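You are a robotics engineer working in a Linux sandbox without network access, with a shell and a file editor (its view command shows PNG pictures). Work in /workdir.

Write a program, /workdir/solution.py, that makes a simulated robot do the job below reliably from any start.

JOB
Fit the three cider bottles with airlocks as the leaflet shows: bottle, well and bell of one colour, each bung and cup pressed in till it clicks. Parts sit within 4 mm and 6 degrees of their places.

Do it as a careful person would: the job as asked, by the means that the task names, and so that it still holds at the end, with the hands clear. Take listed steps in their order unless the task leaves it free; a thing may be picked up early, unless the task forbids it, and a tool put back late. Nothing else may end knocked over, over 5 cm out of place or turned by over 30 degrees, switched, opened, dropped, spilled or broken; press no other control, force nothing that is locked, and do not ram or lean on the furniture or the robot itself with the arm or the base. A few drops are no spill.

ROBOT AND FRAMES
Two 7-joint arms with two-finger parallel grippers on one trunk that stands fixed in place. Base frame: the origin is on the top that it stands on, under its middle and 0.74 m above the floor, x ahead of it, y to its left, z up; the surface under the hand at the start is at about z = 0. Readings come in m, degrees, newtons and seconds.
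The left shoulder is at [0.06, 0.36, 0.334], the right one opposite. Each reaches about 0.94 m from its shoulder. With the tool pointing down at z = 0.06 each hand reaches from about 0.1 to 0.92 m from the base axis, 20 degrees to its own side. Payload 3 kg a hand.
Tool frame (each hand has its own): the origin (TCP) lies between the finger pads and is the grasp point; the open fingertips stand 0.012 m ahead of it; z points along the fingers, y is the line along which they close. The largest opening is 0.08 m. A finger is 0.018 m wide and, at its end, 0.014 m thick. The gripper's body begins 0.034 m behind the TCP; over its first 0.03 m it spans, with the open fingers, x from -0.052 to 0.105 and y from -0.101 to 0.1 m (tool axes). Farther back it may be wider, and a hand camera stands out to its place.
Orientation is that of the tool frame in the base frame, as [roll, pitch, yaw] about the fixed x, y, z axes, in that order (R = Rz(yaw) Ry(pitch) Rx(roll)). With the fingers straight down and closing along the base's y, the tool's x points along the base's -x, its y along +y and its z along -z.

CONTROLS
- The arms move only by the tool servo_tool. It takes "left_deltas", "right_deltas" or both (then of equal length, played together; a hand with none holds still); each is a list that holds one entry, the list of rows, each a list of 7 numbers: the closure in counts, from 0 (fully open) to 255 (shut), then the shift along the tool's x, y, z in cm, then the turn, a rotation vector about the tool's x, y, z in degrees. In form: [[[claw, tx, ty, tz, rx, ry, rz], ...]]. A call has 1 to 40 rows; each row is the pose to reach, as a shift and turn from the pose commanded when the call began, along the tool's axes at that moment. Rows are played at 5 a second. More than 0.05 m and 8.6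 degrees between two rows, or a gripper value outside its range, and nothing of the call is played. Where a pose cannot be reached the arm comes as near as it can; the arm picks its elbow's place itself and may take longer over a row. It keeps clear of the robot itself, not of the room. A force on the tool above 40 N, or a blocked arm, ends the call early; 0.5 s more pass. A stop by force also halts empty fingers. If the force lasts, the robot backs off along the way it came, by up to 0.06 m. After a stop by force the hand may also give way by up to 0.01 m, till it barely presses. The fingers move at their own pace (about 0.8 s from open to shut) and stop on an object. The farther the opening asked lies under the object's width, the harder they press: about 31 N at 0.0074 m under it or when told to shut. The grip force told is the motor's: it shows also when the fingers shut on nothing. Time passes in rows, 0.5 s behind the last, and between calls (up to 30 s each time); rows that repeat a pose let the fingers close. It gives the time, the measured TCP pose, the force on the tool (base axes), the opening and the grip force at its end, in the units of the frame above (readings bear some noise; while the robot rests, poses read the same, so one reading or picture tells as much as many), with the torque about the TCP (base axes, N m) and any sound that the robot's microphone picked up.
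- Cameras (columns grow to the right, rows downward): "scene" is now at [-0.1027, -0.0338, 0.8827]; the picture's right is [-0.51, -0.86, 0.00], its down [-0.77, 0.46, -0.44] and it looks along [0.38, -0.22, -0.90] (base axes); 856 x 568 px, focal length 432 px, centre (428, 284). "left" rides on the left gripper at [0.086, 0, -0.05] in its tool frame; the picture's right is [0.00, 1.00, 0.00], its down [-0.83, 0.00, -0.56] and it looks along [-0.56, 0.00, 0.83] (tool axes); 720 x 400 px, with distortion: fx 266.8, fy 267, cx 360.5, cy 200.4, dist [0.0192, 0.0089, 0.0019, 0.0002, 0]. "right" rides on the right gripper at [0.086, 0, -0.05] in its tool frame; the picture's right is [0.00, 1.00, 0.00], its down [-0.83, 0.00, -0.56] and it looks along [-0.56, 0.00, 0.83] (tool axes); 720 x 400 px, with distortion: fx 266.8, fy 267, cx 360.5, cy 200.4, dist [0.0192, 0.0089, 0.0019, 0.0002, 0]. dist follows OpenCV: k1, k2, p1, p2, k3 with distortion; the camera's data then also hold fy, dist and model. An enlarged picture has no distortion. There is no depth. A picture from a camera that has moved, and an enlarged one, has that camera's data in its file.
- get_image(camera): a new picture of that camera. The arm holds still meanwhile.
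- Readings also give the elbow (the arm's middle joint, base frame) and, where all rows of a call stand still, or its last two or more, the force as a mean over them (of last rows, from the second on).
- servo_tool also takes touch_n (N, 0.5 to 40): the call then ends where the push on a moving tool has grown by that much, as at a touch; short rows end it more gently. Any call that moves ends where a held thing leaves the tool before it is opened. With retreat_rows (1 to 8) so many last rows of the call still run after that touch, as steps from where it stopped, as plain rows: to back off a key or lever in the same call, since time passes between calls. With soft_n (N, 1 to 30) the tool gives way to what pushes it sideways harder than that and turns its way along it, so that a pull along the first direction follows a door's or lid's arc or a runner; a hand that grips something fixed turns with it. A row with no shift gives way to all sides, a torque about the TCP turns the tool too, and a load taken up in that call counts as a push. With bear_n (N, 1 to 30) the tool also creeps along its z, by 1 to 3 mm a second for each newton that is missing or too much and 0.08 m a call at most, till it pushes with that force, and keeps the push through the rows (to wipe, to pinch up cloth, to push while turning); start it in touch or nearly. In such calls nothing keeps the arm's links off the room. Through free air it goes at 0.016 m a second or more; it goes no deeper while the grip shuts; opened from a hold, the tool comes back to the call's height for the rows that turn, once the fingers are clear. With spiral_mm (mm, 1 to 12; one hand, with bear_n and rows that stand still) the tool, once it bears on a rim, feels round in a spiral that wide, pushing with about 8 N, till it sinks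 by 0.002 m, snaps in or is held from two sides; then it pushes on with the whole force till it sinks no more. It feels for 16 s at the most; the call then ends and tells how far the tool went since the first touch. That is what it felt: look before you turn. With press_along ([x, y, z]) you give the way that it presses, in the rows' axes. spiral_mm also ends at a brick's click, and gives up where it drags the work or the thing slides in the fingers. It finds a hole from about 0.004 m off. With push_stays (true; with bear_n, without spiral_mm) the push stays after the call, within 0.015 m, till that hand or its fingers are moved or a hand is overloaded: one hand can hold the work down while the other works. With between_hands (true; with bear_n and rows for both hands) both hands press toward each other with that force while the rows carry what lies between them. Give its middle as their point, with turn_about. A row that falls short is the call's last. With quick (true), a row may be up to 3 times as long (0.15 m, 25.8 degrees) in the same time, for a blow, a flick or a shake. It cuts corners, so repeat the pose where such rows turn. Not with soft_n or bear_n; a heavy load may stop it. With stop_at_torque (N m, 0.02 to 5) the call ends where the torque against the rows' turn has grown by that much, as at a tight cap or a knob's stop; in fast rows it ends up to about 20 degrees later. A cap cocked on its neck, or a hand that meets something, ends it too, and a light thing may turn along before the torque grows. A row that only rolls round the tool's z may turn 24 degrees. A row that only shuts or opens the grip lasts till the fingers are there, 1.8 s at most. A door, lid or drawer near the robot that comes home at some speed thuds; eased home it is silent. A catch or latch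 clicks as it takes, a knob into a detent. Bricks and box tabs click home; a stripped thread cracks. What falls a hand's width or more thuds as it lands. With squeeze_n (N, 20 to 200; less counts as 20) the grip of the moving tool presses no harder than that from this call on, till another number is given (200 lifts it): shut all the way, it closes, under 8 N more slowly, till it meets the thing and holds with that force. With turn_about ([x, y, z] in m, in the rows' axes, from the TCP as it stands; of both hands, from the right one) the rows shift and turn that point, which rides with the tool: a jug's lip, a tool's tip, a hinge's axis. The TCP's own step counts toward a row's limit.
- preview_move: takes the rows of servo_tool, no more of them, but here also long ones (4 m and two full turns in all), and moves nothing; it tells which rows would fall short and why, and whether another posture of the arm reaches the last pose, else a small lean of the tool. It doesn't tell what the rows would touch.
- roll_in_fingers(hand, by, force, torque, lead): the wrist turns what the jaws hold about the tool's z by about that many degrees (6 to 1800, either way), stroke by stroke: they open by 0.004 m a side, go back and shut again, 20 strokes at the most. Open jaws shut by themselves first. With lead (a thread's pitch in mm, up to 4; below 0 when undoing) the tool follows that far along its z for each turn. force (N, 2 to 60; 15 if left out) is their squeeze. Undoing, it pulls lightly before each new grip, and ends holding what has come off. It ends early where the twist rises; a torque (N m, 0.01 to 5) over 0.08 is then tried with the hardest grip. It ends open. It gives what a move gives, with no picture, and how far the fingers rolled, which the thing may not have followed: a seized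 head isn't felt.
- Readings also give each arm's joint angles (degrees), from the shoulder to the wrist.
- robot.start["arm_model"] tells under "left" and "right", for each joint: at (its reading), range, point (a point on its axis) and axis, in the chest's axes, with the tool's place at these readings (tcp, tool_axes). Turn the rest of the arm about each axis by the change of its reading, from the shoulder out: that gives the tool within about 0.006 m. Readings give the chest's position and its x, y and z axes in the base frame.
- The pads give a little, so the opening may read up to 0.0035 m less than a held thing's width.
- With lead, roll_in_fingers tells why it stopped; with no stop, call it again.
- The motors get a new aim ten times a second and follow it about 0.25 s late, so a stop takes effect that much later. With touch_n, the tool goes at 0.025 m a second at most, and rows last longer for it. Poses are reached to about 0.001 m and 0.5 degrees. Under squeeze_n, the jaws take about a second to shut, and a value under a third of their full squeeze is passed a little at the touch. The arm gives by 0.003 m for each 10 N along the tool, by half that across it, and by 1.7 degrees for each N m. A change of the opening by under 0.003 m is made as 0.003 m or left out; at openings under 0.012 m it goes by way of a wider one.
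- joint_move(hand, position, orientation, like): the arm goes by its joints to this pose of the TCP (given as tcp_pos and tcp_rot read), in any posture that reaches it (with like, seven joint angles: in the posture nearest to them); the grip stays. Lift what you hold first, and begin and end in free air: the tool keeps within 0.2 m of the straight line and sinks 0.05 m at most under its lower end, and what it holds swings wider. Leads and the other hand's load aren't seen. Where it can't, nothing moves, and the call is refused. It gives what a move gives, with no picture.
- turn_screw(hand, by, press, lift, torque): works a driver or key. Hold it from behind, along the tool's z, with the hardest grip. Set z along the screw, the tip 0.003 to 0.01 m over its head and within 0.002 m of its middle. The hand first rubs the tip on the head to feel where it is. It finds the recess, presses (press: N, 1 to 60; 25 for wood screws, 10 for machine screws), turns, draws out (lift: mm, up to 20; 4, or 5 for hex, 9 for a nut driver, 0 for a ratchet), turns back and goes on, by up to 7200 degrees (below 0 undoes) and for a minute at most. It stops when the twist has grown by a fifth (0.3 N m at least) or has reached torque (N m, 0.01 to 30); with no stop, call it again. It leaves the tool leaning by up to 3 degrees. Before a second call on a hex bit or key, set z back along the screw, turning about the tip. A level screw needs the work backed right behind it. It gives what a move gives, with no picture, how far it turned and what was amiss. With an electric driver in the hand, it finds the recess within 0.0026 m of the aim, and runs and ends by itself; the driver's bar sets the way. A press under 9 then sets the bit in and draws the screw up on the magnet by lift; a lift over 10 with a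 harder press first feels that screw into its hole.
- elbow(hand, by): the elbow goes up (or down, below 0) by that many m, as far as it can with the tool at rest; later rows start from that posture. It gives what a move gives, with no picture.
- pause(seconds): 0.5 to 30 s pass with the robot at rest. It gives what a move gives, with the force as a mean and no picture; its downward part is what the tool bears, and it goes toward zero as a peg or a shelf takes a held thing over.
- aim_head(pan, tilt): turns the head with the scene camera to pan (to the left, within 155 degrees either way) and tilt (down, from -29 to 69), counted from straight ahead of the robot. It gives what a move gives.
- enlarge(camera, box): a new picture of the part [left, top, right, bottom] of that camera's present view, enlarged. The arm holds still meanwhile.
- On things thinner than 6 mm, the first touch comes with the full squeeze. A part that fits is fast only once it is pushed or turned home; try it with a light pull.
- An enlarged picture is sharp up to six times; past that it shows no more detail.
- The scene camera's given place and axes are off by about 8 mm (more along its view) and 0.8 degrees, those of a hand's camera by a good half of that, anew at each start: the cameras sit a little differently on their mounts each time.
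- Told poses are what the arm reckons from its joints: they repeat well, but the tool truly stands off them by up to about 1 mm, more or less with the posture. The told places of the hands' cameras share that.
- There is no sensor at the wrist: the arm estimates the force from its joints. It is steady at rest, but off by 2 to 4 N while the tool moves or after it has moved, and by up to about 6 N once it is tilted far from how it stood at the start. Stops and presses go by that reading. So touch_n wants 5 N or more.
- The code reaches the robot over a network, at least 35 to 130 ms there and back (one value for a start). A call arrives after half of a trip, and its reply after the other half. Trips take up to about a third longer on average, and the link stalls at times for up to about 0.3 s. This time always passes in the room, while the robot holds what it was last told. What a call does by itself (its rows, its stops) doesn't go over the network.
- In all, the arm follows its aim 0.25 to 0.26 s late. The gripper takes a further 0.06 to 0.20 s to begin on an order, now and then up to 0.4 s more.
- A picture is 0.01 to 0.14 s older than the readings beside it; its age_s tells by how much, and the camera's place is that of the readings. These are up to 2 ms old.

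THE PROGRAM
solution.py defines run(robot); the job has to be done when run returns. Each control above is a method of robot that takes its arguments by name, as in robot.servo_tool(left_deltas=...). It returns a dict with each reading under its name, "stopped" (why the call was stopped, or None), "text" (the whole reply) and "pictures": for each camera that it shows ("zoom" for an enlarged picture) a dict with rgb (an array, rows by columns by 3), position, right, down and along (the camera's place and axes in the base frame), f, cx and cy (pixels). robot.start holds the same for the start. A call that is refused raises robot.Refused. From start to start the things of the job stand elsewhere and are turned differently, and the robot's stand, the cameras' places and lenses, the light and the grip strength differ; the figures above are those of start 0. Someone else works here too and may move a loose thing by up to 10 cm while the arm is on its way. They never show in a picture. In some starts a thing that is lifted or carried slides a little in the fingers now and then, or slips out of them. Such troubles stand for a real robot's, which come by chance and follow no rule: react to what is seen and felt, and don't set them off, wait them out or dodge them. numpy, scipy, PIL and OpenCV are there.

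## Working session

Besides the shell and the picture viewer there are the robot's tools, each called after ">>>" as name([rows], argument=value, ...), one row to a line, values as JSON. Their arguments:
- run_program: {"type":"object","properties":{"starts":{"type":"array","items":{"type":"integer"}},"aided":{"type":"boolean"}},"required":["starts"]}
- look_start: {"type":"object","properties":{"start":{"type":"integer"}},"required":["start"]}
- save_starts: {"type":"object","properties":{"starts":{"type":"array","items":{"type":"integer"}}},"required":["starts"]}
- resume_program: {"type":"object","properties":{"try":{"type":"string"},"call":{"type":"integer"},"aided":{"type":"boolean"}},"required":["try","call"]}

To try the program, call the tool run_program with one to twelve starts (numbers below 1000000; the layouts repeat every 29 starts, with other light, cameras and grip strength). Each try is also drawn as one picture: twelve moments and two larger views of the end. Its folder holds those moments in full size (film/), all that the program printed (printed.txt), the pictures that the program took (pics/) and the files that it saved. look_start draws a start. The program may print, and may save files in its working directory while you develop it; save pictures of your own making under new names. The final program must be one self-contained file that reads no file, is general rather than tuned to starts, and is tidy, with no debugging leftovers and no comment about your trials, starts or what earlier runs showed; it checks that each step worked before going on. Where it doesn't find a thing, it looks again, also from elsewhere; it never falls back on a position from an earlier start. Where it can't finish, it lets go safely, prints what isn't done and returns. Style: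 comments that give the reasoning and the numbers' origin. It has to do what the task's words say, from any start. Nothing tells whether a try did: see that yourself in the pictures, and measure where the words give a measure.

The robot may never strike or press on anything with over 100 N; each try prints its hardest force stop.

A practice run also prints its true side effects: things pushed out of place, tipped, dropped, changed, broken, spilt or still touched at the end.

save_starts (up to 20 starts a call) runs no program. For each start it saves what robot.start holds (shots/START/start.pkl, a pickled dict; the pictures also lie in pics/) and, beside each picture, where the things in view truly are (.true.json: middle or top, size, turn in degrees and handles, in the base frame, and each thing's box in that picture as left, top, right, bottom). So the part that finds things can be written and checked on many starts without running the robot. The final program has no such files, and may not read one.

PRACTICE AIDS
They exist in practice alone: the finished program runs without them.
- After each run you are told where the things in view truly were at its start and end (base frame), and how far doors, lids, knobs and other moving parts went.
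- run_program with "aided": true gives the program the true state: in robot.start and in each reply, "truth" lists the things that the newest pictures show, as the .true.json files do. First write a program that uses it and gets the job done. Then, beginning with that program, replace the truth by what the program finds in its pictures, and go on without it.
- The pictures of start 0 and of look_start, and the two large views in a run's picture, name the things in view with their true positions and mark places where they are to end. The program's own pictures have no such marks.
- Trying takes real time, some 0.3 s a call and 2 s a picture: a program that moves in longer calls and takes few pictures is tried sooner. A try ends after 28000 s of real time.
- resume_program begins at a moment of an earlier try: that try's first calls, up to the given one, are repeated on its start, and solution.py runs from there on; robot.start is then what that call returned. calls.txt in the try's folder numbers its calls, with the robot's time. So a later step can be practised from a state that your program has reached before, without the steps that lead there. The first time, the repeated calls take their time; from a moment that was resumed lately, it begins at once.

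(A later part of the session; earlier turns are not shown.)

```bash
cd /workdir && cat src/a_head.py src/b_kin.py src/c_things.py
```

```text
import copy
import heapq
import itertools
import math
from collections import namedtuple

import cv2
import numpy as np
from scipy.optimize import least_squares
from scipy.sparse.csgraph import dijkstra
from scipy.spatial.distance import cdist
from scipy.spatial.transform import Rotation

UP = np.array([0.0, 0.0, 1.0])
SIDES = ("left", "right")


def unit(v):
    v = np.asarray(v, float)
    return v / np.maximum(np.linalg.norm(v, axis=-1, keepdims=True), 1e-12)


def turn(axis, degrees):
    return Rotation.from_rotvec(unit(axis) * math.radians(degrees)).as_matrix()


def angle_between(a, b):
    return math.degrees(math.acos(np.clip(unit(a) @ unit(b), -1, 1)))


def pose(R, p):
    T = np.zeros(np.broadcast_shapes(np.shape(R)[:-2], np.shape(p)[:-1]) + (4, 4))
    T[..., :3, :3], T[..., :3, 3], T[..., 3, 3] = R, p, 1
    return T


def shifted(T, d):
    """The pose T moved by d along the base axes."""
    return pose(T[..., :3, :3], T[..., :3, 3] + d)


def apply(T, points):
    return np.asarray(points) @ T[:3, :3].T + T[:3, 3]


def across(axis):
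    """Two unit vectors square to the axis and to each other."""
    u = unit(np.cross(axis, UP if abs(axis[2]) < 0.9 else [1.0, 0, 0]))
    return u, np.cross(axis, u)


def pointing(axis):
    """A rotation that takes z to the axis."""
    return np.stack([*across(axis), axis], 1)


# ---------------------------------------------------------------- kinematics
# Link table (modified Denavit-Hartenberg: a, d, twist) as read off robot.start["arm_model"].
LINKS = [(0, 0.334, 0), (0, 0, -90), (0, 0.316, 90), (0.0825, 0, 90),
         (-0.0825, 0.384, -90), (0, 0, 90), (0.088, 0.207, 90)]
BASE = {"left": np.array([0.06, 0.36, 0.0]), "right": np.array([0.06, -0.36, 0.0])}
# Table angle = sign * reading + offset; the left arm counts its rolling joints the other way round.
SIGN = {"left": np.array([-1, 1, -1, -1, -1, -1, -1]), "right": np.array([1, 1, 1, -1, 1, -1, 1])}
OFFSET = np.array([0, 0, 0, 0, 0, 180, 180])
Q_LOW = np.array([-164, -99, -164, 6, -164, -33, -209.0])
Q_HIGH = np.array([164, 99, 164, 174, 164, 179, 119.0])


def link(i, theta):
    a, d, twist = LINKS[i]
    ca, sa = round(math.cos(math.radians(twist))), round(math.sin(math.radians(twist)))
    c, s = np.cos(theta), np.sin(theta)
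    T = np.zeros(np.shape(theta) + (4, 4))
    T[..., 0, 0], T[..., 0, 1], T[..., 0, 3] = c, -s, a
    T[..., 1, 0], T[..., 1, 1], T[..., 1, 2], T[..., 1, 3] = s * ca, c * ca, -sa, -sa * d
    T[..., 2, 0], T[..., 2, 1], T[..., 2, 2], T[..., 2, 3] = s * sa, c * sa, ca, ca * d
    T[..., 3, 3] = 1
    return T


def frames(side, q):
    """The seven link frames for joint readings q (..., 7); the last one is the tool's."""
    theta = np.radians(SIGN[side] * np.asarray(q, float) + OFFSET)
    T, out = pose(np.eye(3), BASE[side]), []
    for i in range(7):
        T = T @ link(i, theta[..., i])
        out.append(T)
    return np.stack(out, -3)


def postures(side, T, last):
    """Closed-form inverse kinematics: for tool poses T (..., 4, 4) and readings of the last joint
    (...), the four postures (..., 4, 7), NaN where there is none within the joints' ranges."""
    t7 = np.radians(SIGN[side][6] * last + OFFSET[6])
    T6 = T @ np.linalg.inv(link(6, t7))
    R6 = T6[..., :3, :3]
    v = np.einsum("...ji,...j->...i", R6, BASE[side] + [0, 0, LINKS[0][1]] - T6[..., :3, 3])
    d3, a, d5 = LINKS[2][1], LINKS[3][0], LINKS[4][1]
    upper, fore = math.hypot(d3, a), math.hypot(d5, a)
    out = []
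    with np.errstate(invalid="ignore"):
        # The distance from shoulder to wrist fixes the elbow, ...
        inner = np.arccos((upper ** 2 + fore ** 2 - (v ** 2).sum(-1)) / (2 * upper * fore))
        t4 = inner + math.atan2(d3, a) + math.atan2(d5, a) - 2 * np.pi
        wx = a - a * np.cos(t4) - d3 * np.sin(t4)
        wy = -d5 + a * np.sin(t4) - d3 * np.cos(t4)
        # ... the shoulder's bearing from the wrist fixes joints 5 and 6, and the rest turns the shoulder.
        s5 = np.arcsin(v[..., 2] / wx)
        for t5 in (s5, np.pi - s5):
            t6 = np.arctan2(wy, wx * np.cos(t5)) - np.arctan2(v[..., 1], v[..., 0])
            R = R6 @ np.swapaxes((link(3, t4) @ link(4, t5) @ link(5, t6))[..., :3, :3], -1, -2)
            for k in (1, -1):
                t1 = np.arctan2(k * R[..., 1, 2], k * R[..., 0, 2])
                t2 = k * np.arccos(np.clip(R[..., 2, 2], -1, 1))
                t3 = np.arctan2(k * R[..., 2, 1], -k * R[..., 2, 0])
                out.append(np.stack(np.broadcast_arrays(t1, t2, t3, t4, t5, t6, t7), -1))
        q = (np.degrees(np.stack(out, -2)) - OFFSET) * SIGN[side]
        q = (q - Q_LOW) % 360 + Q_LOW
        q[~(q <= Q_HIGH).all(-1)] = np.nan
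    return q

# ---------------------------------------------------------------- shapes
class Solid:
    """A solid that is given by a plane outline in mm; distances to the outline are kept in a table."""

    def __init__(self, outline, cell):
        self.outline, self.cell = np.array(outline, float) / 1000, cell
        self.low, self.high = self.outline.min(0) - 0.03, self.outline.max(0) + 0.03
        axes = [np.arange(a, b + cell, cell) for a, b in zip(self.low, self.high)]
        p = np.stack(np.meshgrid(*axes, indexing="ij"), -1)
        distance, inside = np.full(p.shape[:2], np.inf), np.zeros(p.shape[:2], bool)
        for a, b in zip(self.outline, np.roll(self.outline, -1, 0)):
            if a[1] != b[1]:
                crossing = a[0] + (p[..., 1] - a[1]) * (b[0] - a[0]) / (b[1] - a[1])
                inside ^= ((a[1] > p[..., 1]) != (b[1] > p[..., 1])) & (p[..., 0] < crossing)
            if a[0] or b[0]:
                t = np.clip((p - a) @ (b - a) / ((b - a) @ (b - a)), 0, 1)
                distance = np.minimum(distance, np.linalg.norm(p - a - t[..., None] * (b - a), axis=-1))
        self.table = np.where(inside, -distance, distance)

    def plane_distance(self, u, v):
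        p = np.stack([u, v], -1)
        near = np.clip(p, self.low, self.high)
        index = np.rint((near - self.low) / self.cell).astype(int)
        d = self.table[index[..., 0], index[..., 1]]
        return np.where(d > 0, np.sqrt(d ** 2 + ((p - near) ** 2).sum(-1)), d)


class Lathe(Solid):
    """An outline (radius, height), run anticlockwise and turned about z."""

    def __init__(self, outline, cell=0.0004):
        super().__init__(outline, cell)
        r, (h0, h1) = self.outline[:, 0].max(), (self.outline[:, 1].min(), self.outline[:, 1].max())
        self.box = np.array([[-r, -r, h0], [r, r, h1]])

    def distance(self, p):
        return self.plane_distance(np.hypot(p[..., 0], p[..., 1]), p[..., 2])

    def skin(self, spacing):
        """Points all over its surface."""
        rings = []
        for a, b in zip(self.outline, np.roll(self.outline, -1, 0)):
            for r, h in np.linspace(a, b, 1 + int(np.linalg.norm(b - a) / spacing), endpoint=False):
                angles = np.linspace(0, 2 * np.pi, 1 + int(2 * np.pi * r / spacing), endpoint=False)
                rings.append(np.stack([r * np.cos(angles), r * np.sin(angles), np.full_like(angles, h)], 1))
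        return np.concatenate(rings)

    def edges(self, eye, spacing):
        """Points and tangents on the lines that a picture from the eye may show: the rings at the
        outline's corners, and the two limbs of each cone between them."""
        points, tangents = [], []
        before, after = np.roll(self.outline, 1, 0), np.roll(self.outline, -1, 0)
        for last, (r, h), (r2, h2) in zip(before, self.outline, after):
            if r > 0 and (r2, h2) != (r, h) and angle_between([r, h] - last, [r2 - r, h2 - h]) > 25:
                a = np.linspace(0, 2 * np.pi, max(8, int(2 * np.pi * r / spacing)), endpoint=False)
                points.append(np.stack([r * np.cos(a), r * np.sin(a), np.full_like(a, h)], 1))
                tangents.append(np.stack([-np.sin(a), np.cos(a), 0 * a], 1))
            if h2 > h and r > 0:
                cosine = (r + (eye[2] - h) * (r2 - r) / (h2 - h)) / max(math.hypot(eye[0], eye[1]), 1e-6)
                count = int(round(math.hypot(r2 - r, h2 - h) / spacing))
                for way in (1, -1) if abs(cosine) < 0.97 and count else ():
                    a = math.atan2(eye[1], eye[0]) + way * math.acos(cosine)
                    start = np.array([r * math.cos(a), r * math.sin(a), h])
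                    line = np.array([r2 * math.cos(a), r2 * math.sin(a), h2]) - start
                    points.append(start + (np.arange(count)[:, None] + 0.5) / count * line)
                    tangents.append(np.tile(unit(line), (count, 1)))
        return np.concatenate(points), np.concatenate(tangents)


class Prism(Solid):
    """An outline (x, z), drawn out along y to the given length in mm."""

    def __init__(self, outline, length):
        super().__init__(outline, 0.001)
        self.half = length / 2000
        (x0, z0), (x1, z1) = self.outline.min(0), self.outline.max(0)
        self.box = np.array([[x0, -self.half, z0], [x1, self.half, z1]])

    def distance(self, p):
        a, b = self.plane_distance(p[..., 0], p[..., 2]), np.abs(p[..., 1]) - self.half
        return np.hypot(np.maximum(a, 0), np.maximum(b, 0)) + np.minimum(np.maximum(a, b), 0)

    def edges(self, eye, spacing):
        points, tangents = [], []
        for (x, z), (x2, z2) in zip(self.outline, np.roll(self.outline, -1, 0)):
            for y, end in ((-self.half, (x2, -self.half, z2)), (self.half, (x2, self.half, z2)),
                           (-self.half, (x, self.half, z))):
                line = np.subtract(end, (x, y, z))
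                count = int(np.linalg.norm(line) / spacing / 2)
                points.append((x, y, z) + (np.arange(count)[:, None] + 0.5) / max(count, 1) * line)
                tangents.append(np.tile(unit(line), (count, 1)))
        return np.concatenate(points), np.concatenate(tangents)


def slab(width, length, height):
    return Prism([(-width / 2, 0), (width / 2, 0), (width / 2, height), (-width / 2, height)], length)


def tube(inner, outer, height):
    return Lathe([(inner, 0), (outer, 0), (outer, height), (inner, height)])


def at(solid, x=0.0, y=0.0, z=0.0):
    return solid, np.array([x, y, z])


# Sizes in mm, measured in close-up pictures. A part's z runs from its foot to its top, as it is fitted.
WELL = Lathe([(30.5, 0), (38.5, 0), (38.5, 26), (34, 26), (30.5, 21)])
WELL_PITCH, RACK_TOP, BOARD_TOP = 0.1, 0.016, 0.015
SOCKETS = ((-0.076, tube(9.5, 16, 16)), (-0.001, tube(12.5, 19, 16)), (0.074, tube(5, 12, 16)))
SOLIDS = {
    "bottle": [at(Lathe([(0, 0), (26, 0), (28.5, 5), (28.5, 103), (26, 118), (13, 148), (13, 158), (14.3, 160),
                         (14.3, 166), (13, 168), (0, 168)])), at(tube(28, 29, 51), z=0.049)],
    "bung": [at(Lathe([(4.7, 0), (7.3, 0), (9, 4), (9, 15), (15.5, 15), (15.5, 32), (6.2, 32), (4.7, 29)]))],
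    "cup": [at(Lathe([(0, 0), (2.8, 0), (4.3, 3), (4.3, 15), (8.7, 15), (8.7, 23), (18.7, 31), (18.7, 77),
                      (16.5, 77), (16.5, 33), (0, 33)]))],
    "bell": [at(Lathe([(10, 0), (12, 0), (12, 22), (15.5, 28), (15.5, 36), (20.5, 36), (20.5, 40), (9, 40),
                       (9, 56), (0, 56), (0, 34), (10, 34)]))],
    "rack": [at(slab(110, 320, 16))] + [at(WELL, y=k * WELL_PITCH, z=RACK_TOP) for k in (-1, 0, 1)],
    "board": [at(slab(230, 230, 15))] + [at(s, x, y, BOARD_TOP) for x, s in SOCKETS for y in (-0.075, 0, 0.075)],
    "leaflet": [at(Prism([(-96, 0), (96, 0), (55, 265)], 420))],
    "foot": [at(Prism([(-155, 0), (75, 0), (75, 18), (-155, 18)], 190)),
             at(Prism([(-155, 0), (0, 0), (0, 140), (-60, 140), (-155, 85)], 150)),
             at(Lathe([(0, 0), (80, 0), (58, 140), (58, 270), (0, 270)], 0.002))],
}
COLOURS = ("green", "yellow", "red")
ORDER = ("bottle", "bung", "cup", "bell")  # the leaflet's steps
DEPTHS = {"bottle": 0.026, "bung": 0.015, "cup": 0.015, "bell": 0.036}  # how deep each sits in what is under it
# Extra room kept round what a touch would topple, and round the robot, whose own guard stops the arm early.
BERTHS = {"leaflet": 0.012, "bottle": 0.008, "foot": 0.008}


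class Thing:
    """Something on the table: its kind, its colour if that matters, and the pose T of its foot."""

    def __init__(self, kind, T, colour=None):
        self.kind, self.T, self.colour, self.solids = kind, T, colour, SOLIDS[kind]
        corners = np.concatenate([solid.box + offset for solid, offset in self.solids])
        self.middle, self.size = (corners.min(0) + corners.max(0)) / 2, np.ptp(corners, axis=0)
        self.radius = np.linalg.norm(self.size) / 2
        self.berth = BERTHS.get(kind, 0.0) if T[2, 3] < RACK_TOP / 2 else 0.0  # a well keeps a bottle from toppling

    def __str__(self):
        return f"{self.colour} {self.kind}" if self.colour else self.kind

    @property
    def centre(self):
        return apply(self.T, self.middle)

    @property
    def axis(self):
        return unit(self.T[:3, 2])

    def moved(self, T):
        return Thing(self.kind, T, self.colour)

    def distance(self, points):
        p = apply(np.linalg.inv(self.T), points)
        return np.min([solid.distance(p - offset) for solid, offset in self.solids], 0)

    def edges(self, eye, spacing):
        """Points and tangents, in the thing's own axes, on its lines as seen from the eye."""
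        eye = apply(np.linalg.inv(self.T), eye)
        lines = [(solid.edges(eye - offset, spacing), offset) for solid, offset in self.solids]
        return np.concatenate([p + offset for (p, _), offset in lines]), np.concatenate([t for (_, t), _ in lines])

    def hides(self, points, eye):
        """Which of the points it hides from the eye, found by marching along the lines of sight."""
        hidden, rays = np.zeros(len(points), bool), unit(eye - points)
        nearest = ((self.centre - points) * rays).sum(1)
        aside = np.linalg.norm(points + rays * nearest[:, None] - self.centre, axis=1)
        close = np.flatnonzero((aside < self.radius) & (nearest > -self.radius))
        way = np.maximum(nearest[close] - self.radius, 0.0015)
        for step in range(12 if len(close) else 0):
            d = self.distance(points[close] + rays[close] * way[:, None])
            hidden[close] |= d < -0.0005
            way += np.maximum(d, 0.001 + step * self.radius / 120)
        return hidden


class Balls:
    """An obstacle made of spheres (x, y, z, radius)."""
    berth = BERTHS["foot"]

    def __init__(self, balls):
        self.balls = np.asarray(balls, float)
        self.centre = self.balls[:, :3].mean(0)
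        self.radius = (np.linalg.norm(self.balls[:, :3] - self.centre, axis=1) + self.balls[:, 3]).max()

    def distance(self, points):
        return (cdist(points, self.balls[:, :3]) - self.balls[:, 3]).min(1)


def chain(start, end, count):
    return np.linspace(start, end, count).tolist()


# Spheres (x, y, z, radius) that cover the first six links, each in its link's frame.
LINK_BALLS = [
    [(0, -0.07, 0, 0.062), (0, -0.04, -0.06, 0.06), (0, 0, -0.13, 0.06)],
    [(0, 0, 0.07, 0.062), (0, -0.06, 0.04, 0.06), (0, -0.12, 0.01, 0.06), (0, -0.18, 0, 0.058)],
    [(0, 0, -0.08, 0.062), (0.04, 0.03, -0.035, 0.062), (0.0825, 0.058, 0, 0.06)],
    [(0, 0, 0.058, 0.06), (-0.04, 0.04, 0.03, 0.062), (-0.0825, 0.09, 0, 0.062)],
    [(0, 0, -0.23, 0.062), (0, 0.04, -0.18, 0.055), (0, 0.07, -0.135, 0.043), (0, 0.085, -0.09, 0.038),
     (0, 0.088, -0.045, 0.043), (0, 0.082, 0, 0.053)],
    [(0, 0, 0, 0.056), (0.045, 0.01, 0, 0.052), (0.088, 0.036, 0, 0.048), (0.088, -0.015, 0, 0.048)],
]
ARM_BALLS = np.concatenate(LINK_BALLS)
ARM_LINK = np.repeat(np.arange(6), [len(balls) for balls in LINK_BALLS])
# The gripper in tool axes: body, flange, the box opposite the camera, the camera and its stalk.
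PALM_BALLS = np.array(
    chain((0, -0.085, -0.053, 0.02), (0, 0.085, -0.053, 0.02), 9)
    + chain((0, -0.075, -0.08, 0.029), (0, 0.075, -0.08, 0.029), 5)
    + [(0, 0, -0.135, 0.048), (0, -0.062, -0.13, 0.03)]
    + [(-0.043, y, z, 0.011) for y in (-0.008, 0.008) for z in (-0.052, -0.08)]
    + [(0.091, 0, -0.066, 0.026), (0.06, 0, -0.085, 0.014), (0.04, 0, -0.098, 0.014)])
WIDEST = [0, 8, 9, 13, 15, 20]  # those that stand out far enough to meet the own arm
# One finger, with y counted from its pad: 18 mm wide, 15 mm thick at the tip, 27 mm at the root.
FINGER_BALLS = np.array(
    [(x, y, z, 0.003) for x in (-0.0058, 0, 0.0058) for y in (0.003, 0.012) for z in (0.009, 0.001, -0.007)]
    + [(0, 0.012, -0.017, 0.011), (0, 0.016, -0.028, 0.012)])
PAD = 0.003  # the pads' middle lies this far ahead of the TCP
# The post of the head, with its foot and bracket, and the head.
POST = Balls([(0, 0, 0.03, 0.052), (0.02, 0, 0.09, 0.045), (0.065, 0, 0.105, 0.035), (-0.11, 0, 0.88, 0.1)]
             + chain((-0.03, 0, 0.1, 0.045), (-0.15, 0, 0.83, 0.036), 16))
FEET = {side: Thing("foot", pose(np.eye(3), BASE[side])) for side in SIDES}


def hand_balls(opening, load=None):
    """The hand's spheres in tool axes; load is a Thing whose pose is given in those axes."""
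    finger = FINGER_BALLS + [0, opening / 2, 0, 0]
    balls = [PALM_BALLS, finger, finger * [1, -1, 1, 1]]
    if load is not None:
        r, height = load.size[0] / 2, load.size[2]
        heights = np.linspace(r * 0.6, height - r * 0.6, 2 + int(height / r))
        balls.append(np.c_[apply(load.T, np.outer(heights, UP)), np.full(len(heights), r * 1.15)])
    return np.concatenate(balls)


def carried(T, points):
    """Points (n, 3) taken along by each of the poses T (..., 4, 4)."""
    return points @ np.swapaxes(T[..., :3, :3], -1, -2) + T[..., None, :3, 3]


def arm_centres(F):
    """The centres of ARM_BALLS for link frames F."""
    return np.concatenate([carried(F[..., i, :, :], ARM_BALLS[ARM_LINK == i, :3]) for i in range(6)], -2)


def body_balls(side, q, hand):
    """All spheres of one arm and its hand, in the base frame."""
    F = frames(side, q)
    return np.concatenate([np.c_[arm_centres(F), ARM_BALLS[:, 3]], np.c_[apply(F[6], hand[:, :3]), hand[:, 3]]])
```

```bash
cd /workdir && cat src/d_plan.py src/d_grasp.py
```

```text
# ---------------------------------------------------------------- planning
HOME = np.array([0, -20, 0, 130, 0, 65, -45.0])  # elbow up, fingers down, the last joint at mid range
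SPAN = np.array([90, 70, 90, 120, 90, 90, 150.0])  # how far from HOME a joint begins to look contorted
PACE = np.array([1, 1, 1, 1, 1, 1, 0.6])  # the last joint swings little, so its travel counts less
PARKED = np.array([-55, -35, 0, 115, 0, 100, -45.0])  # swung to its own side, the hand over 0.5 m up
WALLS = np.array([0.76, 0.78])  # the room's walls stand beyond this x and y
FAR = 0.06  # gaps wider than this are all alike
TRANSIT_GAP = 0.03  # kept on the way, since the arm follows a planned posture only to within some degrees


def shortfall(value, least, ample):
    """A cost that is 0 from ample on, grows to 1 at least, and is infinite below that."""
    with np.errstate(invalid="ignore"):
        return np.where(value >= least, np.clip((ample - value) / (ample - least), 0, 1) ** 2, np.inf)


def travel(a, b):
    return np.abs((a - b) * PACE).max(-1)


def posture_cost(q):
    """Keeps joints off their limits, and the arm from stretching out or folding the hand onto the forearm."""
    margin = np.minimum(q - np.maximum(Q_LOW, [-180, -180, -180, 25, -180, -180, -220]),
                        np.minimum(Q_HIGH, [180, 180, 180, 180, 180, 160, 180]) - q)
    cost = 2 * shortfall(margin, 2.5, 14).sum(-1) + 0.25 * (((q - HOME) / SPAN) ** 2).sum(-1)
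    return np.where(np.isnan(cost), np.inf, cost)


def slide(side, q, shift, steps=8):
    """The postures (steps, n, 7) through which servo_tool takes q (n, 7) when it shifts the tool in a
    straight line: it uses the least joint motion."""
    F = frames(side, q)
    start, path = F[:, 6], []
    for step in range(1, steps + 1):
        axes = F[..., :3, 2] * SIGN[side][:, None]
        J = np.concatenate([np.cross(axes, F[:, 6:, :3, 3] - F[..., :3, 3]), axes], -1)
        twist = 0.5 * np.cross(F[:, 6, :3, :3], start[:, :3, :3], axis=1).sum(-1)
        error = np.concatenate([start[:, :3, 3] + shift * step / steps - F[:, 6, :3, 3], twist], -1)
        gain = np.linalg.solve(np.swapaxes(J, 1, 2) @ J + 1e-5 * np.eye(6), error[..., None])
        q = q + np.degrees(J @ gain)[..., 0]
        F = frames(side, q)
        path.append(q)
    path = np.array(path)
    path[:, np.linalg.norm(start[:, :3, 3] + shift - F[:, 6, :3, 3], axis=1) > 0.006] = np.nan
    return path


class Scope:
    """What one arm can do among the obstacles, while the other arm stands as the spheres other tell.
    The tool poses in failed have gone wrong before, and delay is the cost of bringing this arm into play."""

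    def __init__(self, side, obstacles, other, failed=(), delay=0.0):
        self.side, self.obstacles, self.other, self.failed, self.delay = side, obstacles, other, failed, delay

    def without(self, *things):
        return Scope(self.side, [o for o in self.obstacles if o not in things], self.other, self.failed, self.delay)

    def misgivings(self, T):
        """A cost for tool poses that are much like one that has failed."""
        cost = np.zeros(len(T))
        for F in self.failed:
            alike = (T[:, :3, :3] * F[:3, :3]).sum((1, 2)) > 1 + 2 * math.cos(math.radians(25))
            cost += 3 * (alike & (np.linalg.norm(T[:, :3, 3] - F[:3, 3], axis=1) < 0.015))
        return cost

    def gap(self, centres, radii, trust=1.0):
        """The least distance to any obstacle of each set of spheres (..., n, 3). The table's height is known
        better than any place, so its distance may be counted trust times."""
        p, r = centres.reshape(-1, 3), np.broadcast_to(radii, centres.shape[:-1]).ravel()
        gap = np.minimum(np.minimum((p[:, 2] - r) * trust, (WALLS - p[:, :2]).min(1) - r), FAR)
        square = (p ** 2).sum(1)
        for thing in (POST, self.other, *self.obstacles):
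            c = thing.centre
            near = np.flatnonzero(square - 2 * (p @ c) + c @ c < (thing.radius + FAR + r) ** 2)
            if len(near):
                gap[near] = np.minimum(gap[near], thing.distance(p[near]) - r[near] - thing.berth)
        return gap.reshape(centres.shape[:-1]).min(-1)

    def hand_gap(self, T, hand, trust=1.0):
        return self.gap(carried(T, hand[:, :3]), hand[:, 3], trust)

    def arm_gap(self, q):
        """The least distance of the links to the obstacles, and of the wrist and palm to the own arm."""
        F = frames(self.side, q)
        links, radii = arm_centres(F), ARM_BALLS[:, 3]
        palm, palm_radii = carried(F[..., 6, :, :], PALM_BALLS[WIDEST, :3]), PALM_BALLS[WIDEST, 3]
        gap = self.gap(links[..., ARM_LINK >= 2, :], radii[ARM_LINK >= 2])
        for a, ra, near, slack in ((palm, palm_radii, ARM_LINK <= 1, 0.0), (palm, palm_radii, ARM_LINK == 4, 0.015),
                                   (links[..., ARM_LINK >= 4, :], radii[ARM_LINK >= 4], ARM_LINK <= 1, 0.015)):
            d = np.linalg.norm(a[..., None, :] - links[..., None, near, :], axis=-1) - ra[:, None] - radii[near]
            gap = np.minimum(gap, d.min((-1, -2)) + slack)
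        return gap

    def arm_cost(self, q):
        cost = posture_cost(q)
        fine = np.isfinite(cost)
        if fine.any():
            cost[fine] += 2 * shortfall(self.arm_gap(q[fine]), 0.008, 0.045)
        return cost

    def reach(self, T, shifts=(), keep=2):
        """The best postures for the tool poses T (n, 4, 4) from which the tool can also make each of the
        straight shifts (n, 3). Returns the index of the pose, the cost, and the posture at the pose and at
        the end of each shift."""
        q = postures(self.side, T[:, None], np.arange(-200, 115, 9.0)).reshape(len(T), -1, 7)
        cost = posture_cost(q)
        best = np.argsort(cost, 1)[:, :14]
        q = np.take_along_axis(q, best[..., None], 1)
        cost = self.arm_cost(q)
        best = np.argsort(cost, 1)[:, :keep]
        index, rank = np.nonzero(np.isfinite(np.take_along_axis(cost, best, 1)))
        q, cost = q[index, best[index, rank]], cost[index, best[index, rank]]
        ends = [q]
        for shift in shifts:
            path = slide(self.side, q, np.broadcast_to(shift, (len(T), 3))[index])
            cost = np.maximum(cost, self.arm_cost(path[1::2]).max(0))
            ends.append(path[-1])
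        fine = np.isfinite(cost)
        return index[fine], cost[fine], np.array(ends)[:, fine]

    def route(self, start, goal, hand, upright=None):
        """Postures that lead from start to goal by straight lines of the joints, or None. The tool-axes
        direction upright, if given, stays within 15 degrees of the vertical."""
        def gaps(q):
            T = frames(self.side, q)[..., 6, :, :]
            gap = np.minimum(self.arm_gap(q), self.hand_gap(T, hand))
            return gap if upright is None else np.where(T[..., 2, :3] @ upright > math.cos(0.26), gap, -1)

        start_gap, goal_gap = gaps(np.array([start, goal]))

        def free(a, b):
            q = np.linspace(a, b, 2 + int(travel(a, b) / 2.5))
            # Near both ends the gap is what it is, and has to widen by a millimetre in two degrees.
            need = np.minimum(start_gap + 0.0005 * travel(q, start), goal_gap + 0.0005 * travel(q, goal))
            return (gaps(q) >= np.minimum(need - 0.002, TRANSIT_GAP)).all()

        if free(start, goal):
            return [goal]
        rng = np.random.default_rng(0)
        for count in (60, 300):
            nodes = self.stepping_stones(start, goal, count, rng)
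            nodes = np.concatenate([[start, goal], nodes[gaps(nodes) >= TRANSIT_GAP]])
            # Edges are checked only once they lie on the shortest way; each stop costs like 20 degrees.
            length = cdist(nodes * PACE, nodes * PACE) ** 1.2 + 20 ** 1.2
            length[0, 1], checked = np.inf, set()
            for _ in range(150):
                far, before = dijkstra(length, indices=0, return_predecessors=True)
                if np.isinf(far[1]):
                    break
                way = [1]
                while way[0]:
                    way.insert(0, before[way[0]])
                for i, j in zip(way, way[1:]):
                    if (i, j) not in checked and not free(nodes[i], nodes[j]):
                        length[i, j] = length[j, i] = np.inf
                        break
                    checked.add((i, j))
                else:
                    return list(nodes[way[1:]])
        return None

    def stepping_stones(self, start, goal, count, rng):
        """Postures to go by: raised from both ends, raised from the line between them, and strewn about it."""
        ends = np.repeat([start, goal], 6, 0)
        raised = slide(self.side, ends, np.outer(np.tile(np.arange(1, 7) * 0.05, 2), UP))[-1]
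        between = start + rng.random((count, 1)) * (goal - start)
        strewn = between + rng.random((count, 1)) * (HOME - between) * 0.6 + rng.normal(0, 14, (count, 7))
        T = frames(self.side, np.where(rng.random((count, 1)) < 0.5, start, goal))[:, 6]
        spun = Rotation.from_rotvec(np.outer(rng.normal(0, 1.0, count), UP)).as_matrix() @ T[:, :3, :3]
        places = frames(self.side, between)[:, 6, :3, 3] + rng.normal(0, 0.07, (count, 3))
        places[:, 2] = rng.uniform(0.3, 0.55, count)
        q = postures(self.side, pose(spun, places)[:, None], np.arange(-200, 115, 9.0)).reshape(count, -1, 7)
        level = q[np.arange(count), np.argmin(posture_cost(q) + np.nan_to_num(travel(q, between[:, None])) / 60, 1)]
        nodes = np.concatenate([raised, strewn, level])
        return nodes[np.isfinite(posture_cost(nodes))]



# ---------------------------------------------------------------- choosing grasps
# Where the pads' middle may lie on a part's axis, its width there (m), and what that choice costs.
# The highest grip on a bung takes only the 4 mm that stand out of a well.
GRIPS = {
    "bottle": [(0.156, 0.0286, 0)],
    "bung": [(0.0265, 0.031, 0), (0.03, 0.031, 0.5), (0.0225, 0.031, 0.2), (0.005, 0.018, 0.6), (0.0365, 0.031, 2.5)],
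    "cup": [(0.052, 0.0374, 0), (0.059, 0.0374, 0.15), (0.066, 0.0374, 0.35), (0.073, 0.0374, 0.9),
            (0.045, 0.0374, 0.1), (0.038, 0.0374, 0.4), (0.012, 0.0174, 0.6)],
    "bell": [(0.0515, 0.018, 0), (0.054, 0.018, 0.3), (0.011, 0.024, 0.3), (0.038, 0.041, 1.5)],
}
SHALLOW = ((0.0, 0.0), (0.005, 0.7))  # how far the pads' middle may stop short of the axis, and the cost
MARGINS = ((0.018, 0.0), (0.012, 0.25), (0.007, 0.9))  # how much wider than the part the fingers open, and the cost
BACK = 0.09  # the hand comes in, and leaves, along its fingers from this far off
LIFT = {"bottle": 0.11, "bung": 0.08, "cup": 0.08, "bell": 0.08}  # clears wells and lying parts
HOVER = 0.03  # of a part's foot over the rim that it is to enter

Hold = namedtuple("Hold", "T width cost")  # T is the part's pose in tool axes
# A tool pose with the hand's opening there, and the postures BACK from it and straight above it.
Stance = namedtuple("Stance", "cost hold T opening back above")
# The poses that will do for a part, the height that it comes down from, and the part that takes it, if any.
Goal = namedtuple("Goal", "poses rise base")
Move = namedtuple("Move", "cost side part goal pick place")


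def holds(kind):
    """The ways to hold a part by its round sides: its axis may point anywhere between the pads."""
    out = []
    for (height, width, cost), (short, extra), slant in itertools.product(GRIPS[kind], SHALLOW, range(-165, 181, 15)):
        R = turn([0, 1, 0], 180 - slant)
        T, hand = pose(R, (PAD + short) * UP - R @ (height * UP)), hand_balls(width + 0.004)
        rim_only = height > SOLIDS[kind][0][0].box[1, 2]
        if (rim_only and slant) or (short and (kind == "bottle" or not 40 < abs(slant) < 140)):
            continue
        if (Thing(kind, T).distance(hand[:, :3]) - hand[:, 3]).min() > 0.001:
            # From above, a push runs along the fingers and the camera sees the part from the side.
            out.append(Hold(T, width, cost + extra + 0.5 * (min(abs(slant), 120) / 90) ** 2))
    return out


HOLDS = {kind: holds(kind) for kind in ORDER}


def spun(T, step=10):
    """The pose of a round part, turned about its axis in steps; the first has its y level."""
    R = pointing(unit(T[:3, 2]))
    return pose(np.array([R @ turn(UP, a) for a in range(-90, 270, step)]), T[:3, 3])


def centred(T):
    """The pose of a part in tool axes once the pads have shut on it and set its axis midway between them."""
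    axis = unit(T[:3, 2] * [1, 0, 1])
    return pose(np.stack([np.cross([0, 1, 0], axis), [0, 1, 0], axis], 1), T[:3, 3] * [1, 0, 1])


def aligned(tool, held, seat):
    """The tool pose, turned as little as may be from tool, that brings the round part held to the seat."""
    R = Rotation.align_vectors(seat[None, :3, 2], (tool @ held)[None, :3, 2])[0].as_matrix() @ tool[:3, :3]
    return pose(R, seat[:3, 3] - R @ held[:3, 3])


def hand_costs(scope, hold, T, rise):
    """For each tool pose: the cost of the little room that the hand has there, on its way in and on its
    way up, and the best opening."""
    cost, opening = np.full(len(T), np.inf), np.zeros(len(T))
    near = np.flatnonzero(carried(T, PALM_BALLS[WIDEST, :3])[..., 2].min(1) > 0.02)
    if len(near):
        way = np.array([shifted(T[near], z * UP) for z in (0, rise / 2, rise)])
        gap = scope.hand_gap(way, hand_balls(hold.width), 2).min(0)
        near, gap = near[gap > 0.0015], gap[gap > 0.0015]
    for margin, extra in MARGINS:
        near, gap = (near[cost[near] > extra], gap[cost[near] > extra]) if len(near) else (near, None)
        if len(near):
            way = np.array([shifted(T[near], -d * T[near, :3, 2]) for d in (0, 0.015, 0.04, BACK)])
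            least = np.minimum(gap, scope.hand_gap(way, hand_balls(hold.width + margin), 2).min(0))
            value = extra + 3 * shortfall(least, 0.0015, 0.012)
            better = value < cost[near]
            cost[near[better]], opening[near[better]] = value[better], hold.width + margin
    return cost, opening


def picking(scope, hold, part, step=10):
    """The tool poses that take the part in that hold, with their hand_costs."""
    T = spun(part.T, step) @ np.linalg.inv(hold.T)
    return T, *hand_costs(scope, hold, T, LIFT[part.kind])


def placing(scope, hold, goal):
    """The tool poses that put a held part at the goal, with their hand_costs. The fingers may come right up to
    the base: if they meet it in the last millimetres, the part is in, and can be pressed from above."""
    T = goal.poses @ np.linalg.inv(hold.T)
    cost, opening = hand_costs(scope.without(goal.base), hold, T, goal.rise)
    if goal.base is not None:
        hand = hand_balls(hold.width)
        cost = cost + 6 * shortfall((goal.base.distance(apply(T[0], hand[:, :3])) - hand[:, 3]).min(), -0.004, 0.003)
    return T, cost, opening


def stances(scope, hold, T, cost, opening, rise):
    """The tool poses, with their hand_costs, that the arm can take: the cheapest first."""
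    fine = np.flatnonzero(np.isfinite(cost + scope.misgivings(T)))
    if not len(fine):
        return []
    index, effort, (_, back, above) = scope.reach(T[fine], [-BACK * T[fine, :3, 2], rise * UP])
    effort = effort + (cost + scope.misgivings(T))[fine[index]]
    return sorted((Stance(e, hold, T[k], opening[k], b, a) for k, e, b, a in zip(fine[index], effort, back, above)),
                  key=lambda stance: stance.cost)


def best_move(scopes, part, goal, bound=np.inf):
    """The cheapest way, under the bound, for one of the arms to take the part to the goal, or None. The room
    for the hand is quick to tell, so the arm's postures are worked out only for holds that may still win."""
    scopes, best = [scope.without(part) for scope in scopes], None
    queue = [(hold.cost, k, hold, None, None) for k, hold in enumerate(HOLDS[part.kind])]
    heapq.heapify(queue)
    # Two postures cost about 0.6 at best; a move that is hardly cheaper is not worth the search.
    while queue and queue[0][0] + 0.6 < 0.85 * bound:
        _, k, hold, pick, place = heapq.heappop(queue)
        if pick is None:
            pick = picking(scopes[0], hold, part)
            if np.isfinite(pick[1]).any():
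                place = placing(scopes[0], hold, goal)
                heapq.heappush(queue, (hold.cost + pick[1].min() + place[1].min(), k, hold, pick, place))
            continue
        for scope in scopes:
            picks = stances(scope, hold, *pick, LIFT[part.kind])[:6]
            places = stances(scope, hold, *place, goal.rise)[:12] if picks else []
            for a, b in itertools.product(picks, places):
                cost = hold.cost + a.cost + b.cost + travel(a.above, b.above) / 250 + scope.delay
                if cost < bound:
                    best, bound = Move(cost, scope.side, part, goal, a, b), cost
    return best
```

```bash
cd /workdir && cat src/e_vision.py
```

```text
# ---------------------------------------------------------------- pictures
# Hue and its tolerance in degrees, once the grey table is made neutral. The woods lie between bung and yellow.
HUES = {"green": (112, 28), "yellow": (49, 9), "red": (358, 10), "bung": (10, 9), "board": (23, 9),
        "yellow label": (44, 10), "vivid": (0, 400)}


def ramp(value, low, high):
    return np.clip((value - low) / (high - low), 0, 1)


def lightness(value):
    """A scale on which a step is about as large in shade as in sun, where the picture nears white."""
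    return 0.6 * np.log((value + 0.08) / (1.2 - np.minimum(value, 1.05)))


def sample(image, uv):
    """The image at the places uv (rows, columns, 2); NaN outside it."""
    uv = np.clip(uv, -1e4, 1e4).astype(np.float32)
    return cv2.remap(image, uv, None, cv2.INTER_LINEAR, borderMode=cv2.BORDER_CONSTANT, borderValue=[np.nan] * 4)


class View:
    """A hand camera's picture, with the robot's own body (spheres) blanked out."""

    def __init__(self, picture, arm, body):
        self.arm, self.f = arm, picture["f"]
        self.middle = np.array([picture["cx"], picture["cy"]]) - 0.5
        self.told = pose(np.stack([picture[k] for k in ("right", "down", "along")], 1), picture["position"])
        self.rgb = cv2.GaussianBlur(picture["rgb"].astype(np.float32) / 255, (0, 0), 0.7)
        self.blank = np.zeros(self.rgb.shape[:2], np.float32)
        angles = np.linspace(0, 2 * np.pi, 16, endpoint=False)[:, None]
        for *centre, radius in np.concatenate([body, POST.balls]):
            if apply(np.linalg.inv(self.T), centre)[2] > radius + 0.01:
                u, v = across(unit(centre - self.eye))
                rim = self.project(centre + (radius + 0.0015) * (u * np.cos(angles) + v * np.sin(angles)))
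                cv2.fillConvexPoly(self.blank, np.rint(np.clip(rim, -2e4, 2e4)).astype(np.int32), math.nan)
        # Edges are looked for in lightness and in two opposed colours.
        r, g, b = np.moveaxis(np.log(self.rgb + 0.08), -1, 0)
        self.tones = np.stack([lightness(self.rgb.mean(-1)), r - g, (r + g) / 2 - b], -1) + self.blank[..., None]

    @property
    def T(self):
        return self.told @ self.arm.mount

    @property
    def eye(self):
        return self.T[:3, 3]

    def project(self, points, T=None):
        p = apply(np.linalg.inv(self.T if T is None else T), points)
        return self.middle + self.f * p[..., :2] / np.maximum(p[..., 2:], 1e-4)

    def pixel(self, point):
        """The size of a pixel at that point, in m."""
        return max(apply(np.linalg.inv(self.T), point)[2], 0.01) / self.f

    def shows(self, points):
        return np.isfinite(sample(self.blank, self.project(np.reshape(points, (1, -1, 3)))))[0]

    def likeness(self, name, points, hiders=()):
        """How much the picture has the named colour at the points (rows, columns, 3). It is NaN where they
        are unseen or lie within the outline of one of the hiders."""
        uv, blank = self.project(points), self.blank.copy()
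        for thing in hiders:
            corners = apply(thing.T, thing.edges(self.eye, 0.02)[0])
            corners = self.project(corners[(corners - self.eye) @ self.T[:3, 2] > 0.02])
            if len(corners) > 2:
                hull = cv2.convexHull(np.rint(np.clip(corners, -2e4, 2e4)).astype(np.int32))
                cv2.fillConvexPoly(blank, hull, math.nan)
                cv2.polylines(blank, [hull], True, math.nan, 1 + int(min(0.005 / self.pixel(thing.centre), 20)))
        rgb = sample(self.rgb, uv) / self.arm.grey + sample(blank, uv)[..., None]
        if name == "white":
            return lightness(rgb.min(-1))
        hue, saturation, value = np.moveaxis(cv2.cvtColor(np.nan_to_num(rgb), cv2.COLOR_RGB2HSV), -1, 0)
        off = np.abs((hue - HUES[name][0] + 180) % 360 - 180) / HUES[name][1]
        return ramp(off, 1.5, 0.5) * ramp(saturation * value / (value + 0.03), 0.18, 0.36) + 0 * rgb[..., 0]


def grid(centre, half, cell):
    """A level grid of points (rows along y, columns along x) about the centre."""
    x, y = (np.arange(-round(h / cell), round(h / cell) + 1) * cell for h in np.broadcast_to(half, 2))
    return centre + np.stack([*np.meshgrid(x, y), np.zeros((len(y), len(x)))], -1)


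def mean_seen(values):
    """The mean along the first axis of what is not NaN, else 0."""
    seen = np.isfinite(values)
    return np.where(seen, values, 0).sum(0) / np.maximum(seen.sum(0), 1)


def peaks(score, apart, count, least):
    """Indices of the highest places of a map that lie that many cells apart."""
    score, found = score.copy(), []
    while len(found) < count and score.max() > least:
        row, column = np.unravel_index(score.argmax(), score.shape)
        found.append((row, column))
        cv2.circle(score, (int(column), int(row)), int(apart), -9.0, -1)
    return found


def grey_of(view):
    """The camera's colour cast: the median tint of the picture's dull half, which is mostly the table."""
    rgb = sample(view.rgb + view.blank[..., None], view.project(grid([0.3, view.eye[1], 0], (0.25, 0.4), 0.01)))
    rgb = rgb[np.isfinite(rgb).all(-1)]
    saturation = 1 - rgb.min(1) / (rgb.max(1) + 0.01)
    tint = np.median((rgb / (rgb.mean(1, keepdims=True) + 1e-3))[saturation <= np.median(saturation)], 0)
    return tint.astype(np.float32)


def find_wells(view, centre, half):
    """The rack, from three coloured rings in a row, and the colours of its wells along its y; or None."""
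    cell = 0.002
    points = grid([*centre[:2], RACK_TOP + WELL.box[1, 2]], half, cell)
    radius = np.linalg.norm(grid(np.zeros(3), 0.056, cell), axis=-1)
    ring, outside, inside = abs(radius - 0.035) < 0.004, abs(radius - 0.05) < 0.005, radius < 0.024
    kernel = ring / ring.sum() - 0.5 * outside / outside.sum() - 0.5 * inside / inside.sum()
    rings = []
    for colour in COLOURS:
        score = cv2.filter2D(np.nan_to_num(view.likeness(colour, points)), -1, kernel.astype(np.float32))
        rings.append([(score[at], points[at], colour) for at in peaks(score, 0.03 / cell, 5, 0.15)])
    best = None
    for three in itertools.product(*rings):
        for a, b, c in itertools.permutations(three):
            way = unit(c[1] - a[1])
            middle = (a[1] + b[1] + c[1]) / 3
            error = max(np.linalg.norm(middle + k * WELL_PITCH * way - r[1]) for k, r in zip((-1, 0, 1), (a, b, c)))
            score = a[0] + b[0] + c[0] - error / 0.02
            if error < 0.012 and way[1] >= 0 and (best is None or score > best[0]):
                T = pose(np.stack([np.cross(way, UP), way, UP], 1), middle * [1, 1, 0])
                best = score, Thing("rack", T), (a[2], b[2], c[2])
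    return best and best[1:]



# ---------------------------------------------------------------- fitting shapes to pictures
class Contour:
    """The lines of a thing that one view can show, as points and tangents in the thing's axes."""

    def __init__(self, thing, view, others=()):
        self.view = view
        points, tangents = thing.edges(view.eye, max(4 * view.pixel(thing.centre), thing.radius / 14))
        seen = view.shows(apply(thing.T, points))
        for hider in (thing, *others):
            seen[seen] = ~hider.hides(apply(thing.T, points[seen]), view.eye)
        self.points, self.tangents = points[seen], tangents[seen]

    def match(self, T, sigma):
        """Looks for edges square to each line with the thing at T, within about sigma (m). Returns the points,
        the directions in which moving them closes the gap, the gaps (m) and how sure each is (0 to 1)."""
        view, camera = self.view, self.view.T
        points = apply(T, self.points)
        uv = view.project(points)
        along = unit(view.project(apply(T, self.points + 0.0005 * self.tangents)) - uv)
        normal = along @ [[0, 1], [-1, 0]]
        depth = (points - camera[:3, 3]) @ camera[:3, 2]
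        pixel = depth[:, None] / view.f
        step = np.maximum(pixel, sigma / 3)
        places = uv[:, None] + (np.arange(-10, 11) * step / pixel)[..., None] * normal[:, None]
        a, b, c = (sample(view.tones, places + k * (step / pixel * along)[:, None]) for k in (-1, 0, 1))
        profile = (a + b + c) / 3
        strength = np.linalg.norm(np.nan_to_num(profile[:, 2:] - profile[:, :-2]), axis=-1)
        before, here, after = strength[:, :-2], strength[:, 1:-1], strength[:, 2:]
        peak = (here > before) & (here >= after) & (before > 0) & (after > 0)
        gaps = (np.arange(-8, 9) + 0.5 * (after - before) / np.maximum(2 * here - before - after, 1e-6)) * step
        # An edge that crosses the line, rather than running along it, does not count.
        here = np.maximum(here - np.linalg.norm(np.nan_to_num(a - c)[:, 2:-2], axis=-1), 0)
        # The picture's grain makes steps of about 0.03, the outline of a cup on the table about 0.2.
        belief = peak * here ** 2 / (here ** 2 + 0.12 ** 2) * np.exp(-0.5 * (gaps / np.maximum(sigma, pixel)) ** 2)
        total = belief.sum(1)
        gap = (belief * np.where(peak, gaps, 0)).sum(1) / (total + 1e-9)
        direction = np.c_[normal, -(normal * (uv - view.middle)).sum(1) / view.f] @ camera[:3, :3].T
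        return points, direction, gap, total / (total + 0.2)


def nudged(T, change, about):
    """The pose T shifted by change[:3] and turned by the rotation vector change[3:] about a point."""
    R = Rotation.from_rotvec(change[3:]).as_matrix()
    return pose(R, about + change[:3] - R @ about) @ T


def fit(thing, views, sigmas, leeway, others=(), axes=np.eye(3)):
    """Draws the thing's lines onto the edges in the views, narrowing the search through the sigmas. The
    leeway is how far it may well be off, along and about the axes (m, degrees). The others may hide parts of it.
    Returns the thing and the share of its lines that the pictures bear out."""
    axes = np.kron(np.eye(2), axes)
    stiffness = axes / np.r_[leeway[:3], np.radians(leeway[3:])] ** 2 @ axes.T
    moved, support = np.zeros(6), 0.0
    for sigma in sigmas:
        contours = [Contour(thing, view, others) for view in views]
        contours = [c for c in contours if len(c.points) > 8]
        for _ in range(3 if contours else 0):
            H, pull, sure = stiffness, -stiffness @ moved, []
            for contour in contours:
                points, direction, gap, weight = contour.match(thing.T, sigma)
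                J = np.c_[direction, np.cross(points - thing.centre, direction)]
                # Neighbouring points err alike, so a whole contour counts as some twenty readings.
                worth = weight * min(1.0, 20 / len(gap)) / (contour.view.pixel(thing.centre) ** 2 + sigma ** 2 / 4)
                H, pull = H + J.T * worth @ J, pull + J.T * worth @ gap
                sure.append(weight)
            change = np.linalg.solve(H, pull)
            thing, moved = thing.moved(nudged(thing.T, change, thing.centre)), moved + change
            support = np.concatenate(sure).mean()
    return thing, support


STANDING = (0.02, 0.02, 0.0005, 0.1, 0.1, 10)  # the leeway of a thing that stands flat on the table


def calibrate(rack, views):
    """Sets the mounts of the cameras so that all views agree on one rack, and returns that rack."""
    sightings = []
    for view in views:
        found = find_wells(view, rack.centre, (0.09, 0.2))
        if found:
            seen, support = fit(found[0], [view], (0.003, 0.0015, 0.0007), (0.01, 0.01, 0.01, 1, 1, 3))
            contour = Contour(seen, view)
            points, direction, gap, weight = contour.match(seen.T, 0.0007)
            # Each edge found is a plane through the eye, which stays put in the camera's own axes.
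            scale = np.sqrt(weight * 40 / len(gap)) / view.pixel(seen.centre)
            if support > 0.35:
                sightings.append((view, contour.points, direction @ view.T[:3, :3], gap, scale))
    arms = list(dict.fromkeys(view.arm for view, *_ in sightings))
    # The task's figures: a mount is off by about 5 mm and half a degree, a told pose by up to 1 mm.
    mount_spread, pose_spread = np.repeat([0.003, 0.006], 3), np.repeat([0.0004, 0.001], 3)

    def unpack(x):
        x = x.reshape(-1, 6)
        mounts = {arm: nudged(np.eye(4), row * mount_spread, np.zeros(3)) for arm, row in zip(arms, x[1:])}
        return nudged(rack.T, x[0] * [0.03, 0.03, 0.0003, 0.0005, 0.0005, 0.1], rack.centre), mounts, x[1 + len(arms):]

    def errors(x):
        T, mounts, slips = unpack(x)
        out = [x]
        for (view, points, direction, gap, scale), slip in zip(sightings, slips):
            camera = view.told @ mounts[view.arm] @ nudged(np.eye(4), slip * pose_spread, np.zeros(3))
            out.append(((apply(np.linalg.inv(camera) @ T, points) * direction).sum(1) - gap) * scale)
        return np.concatenate(out)

    T, mounts, _ = unpack(least_squares(errors, np.zeros(6 * (1 + len(arms) + len(sightings)))).x)
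    for arm, mount in mounts.items():
        arm.mount = mount
    return rack.moved(T)
```

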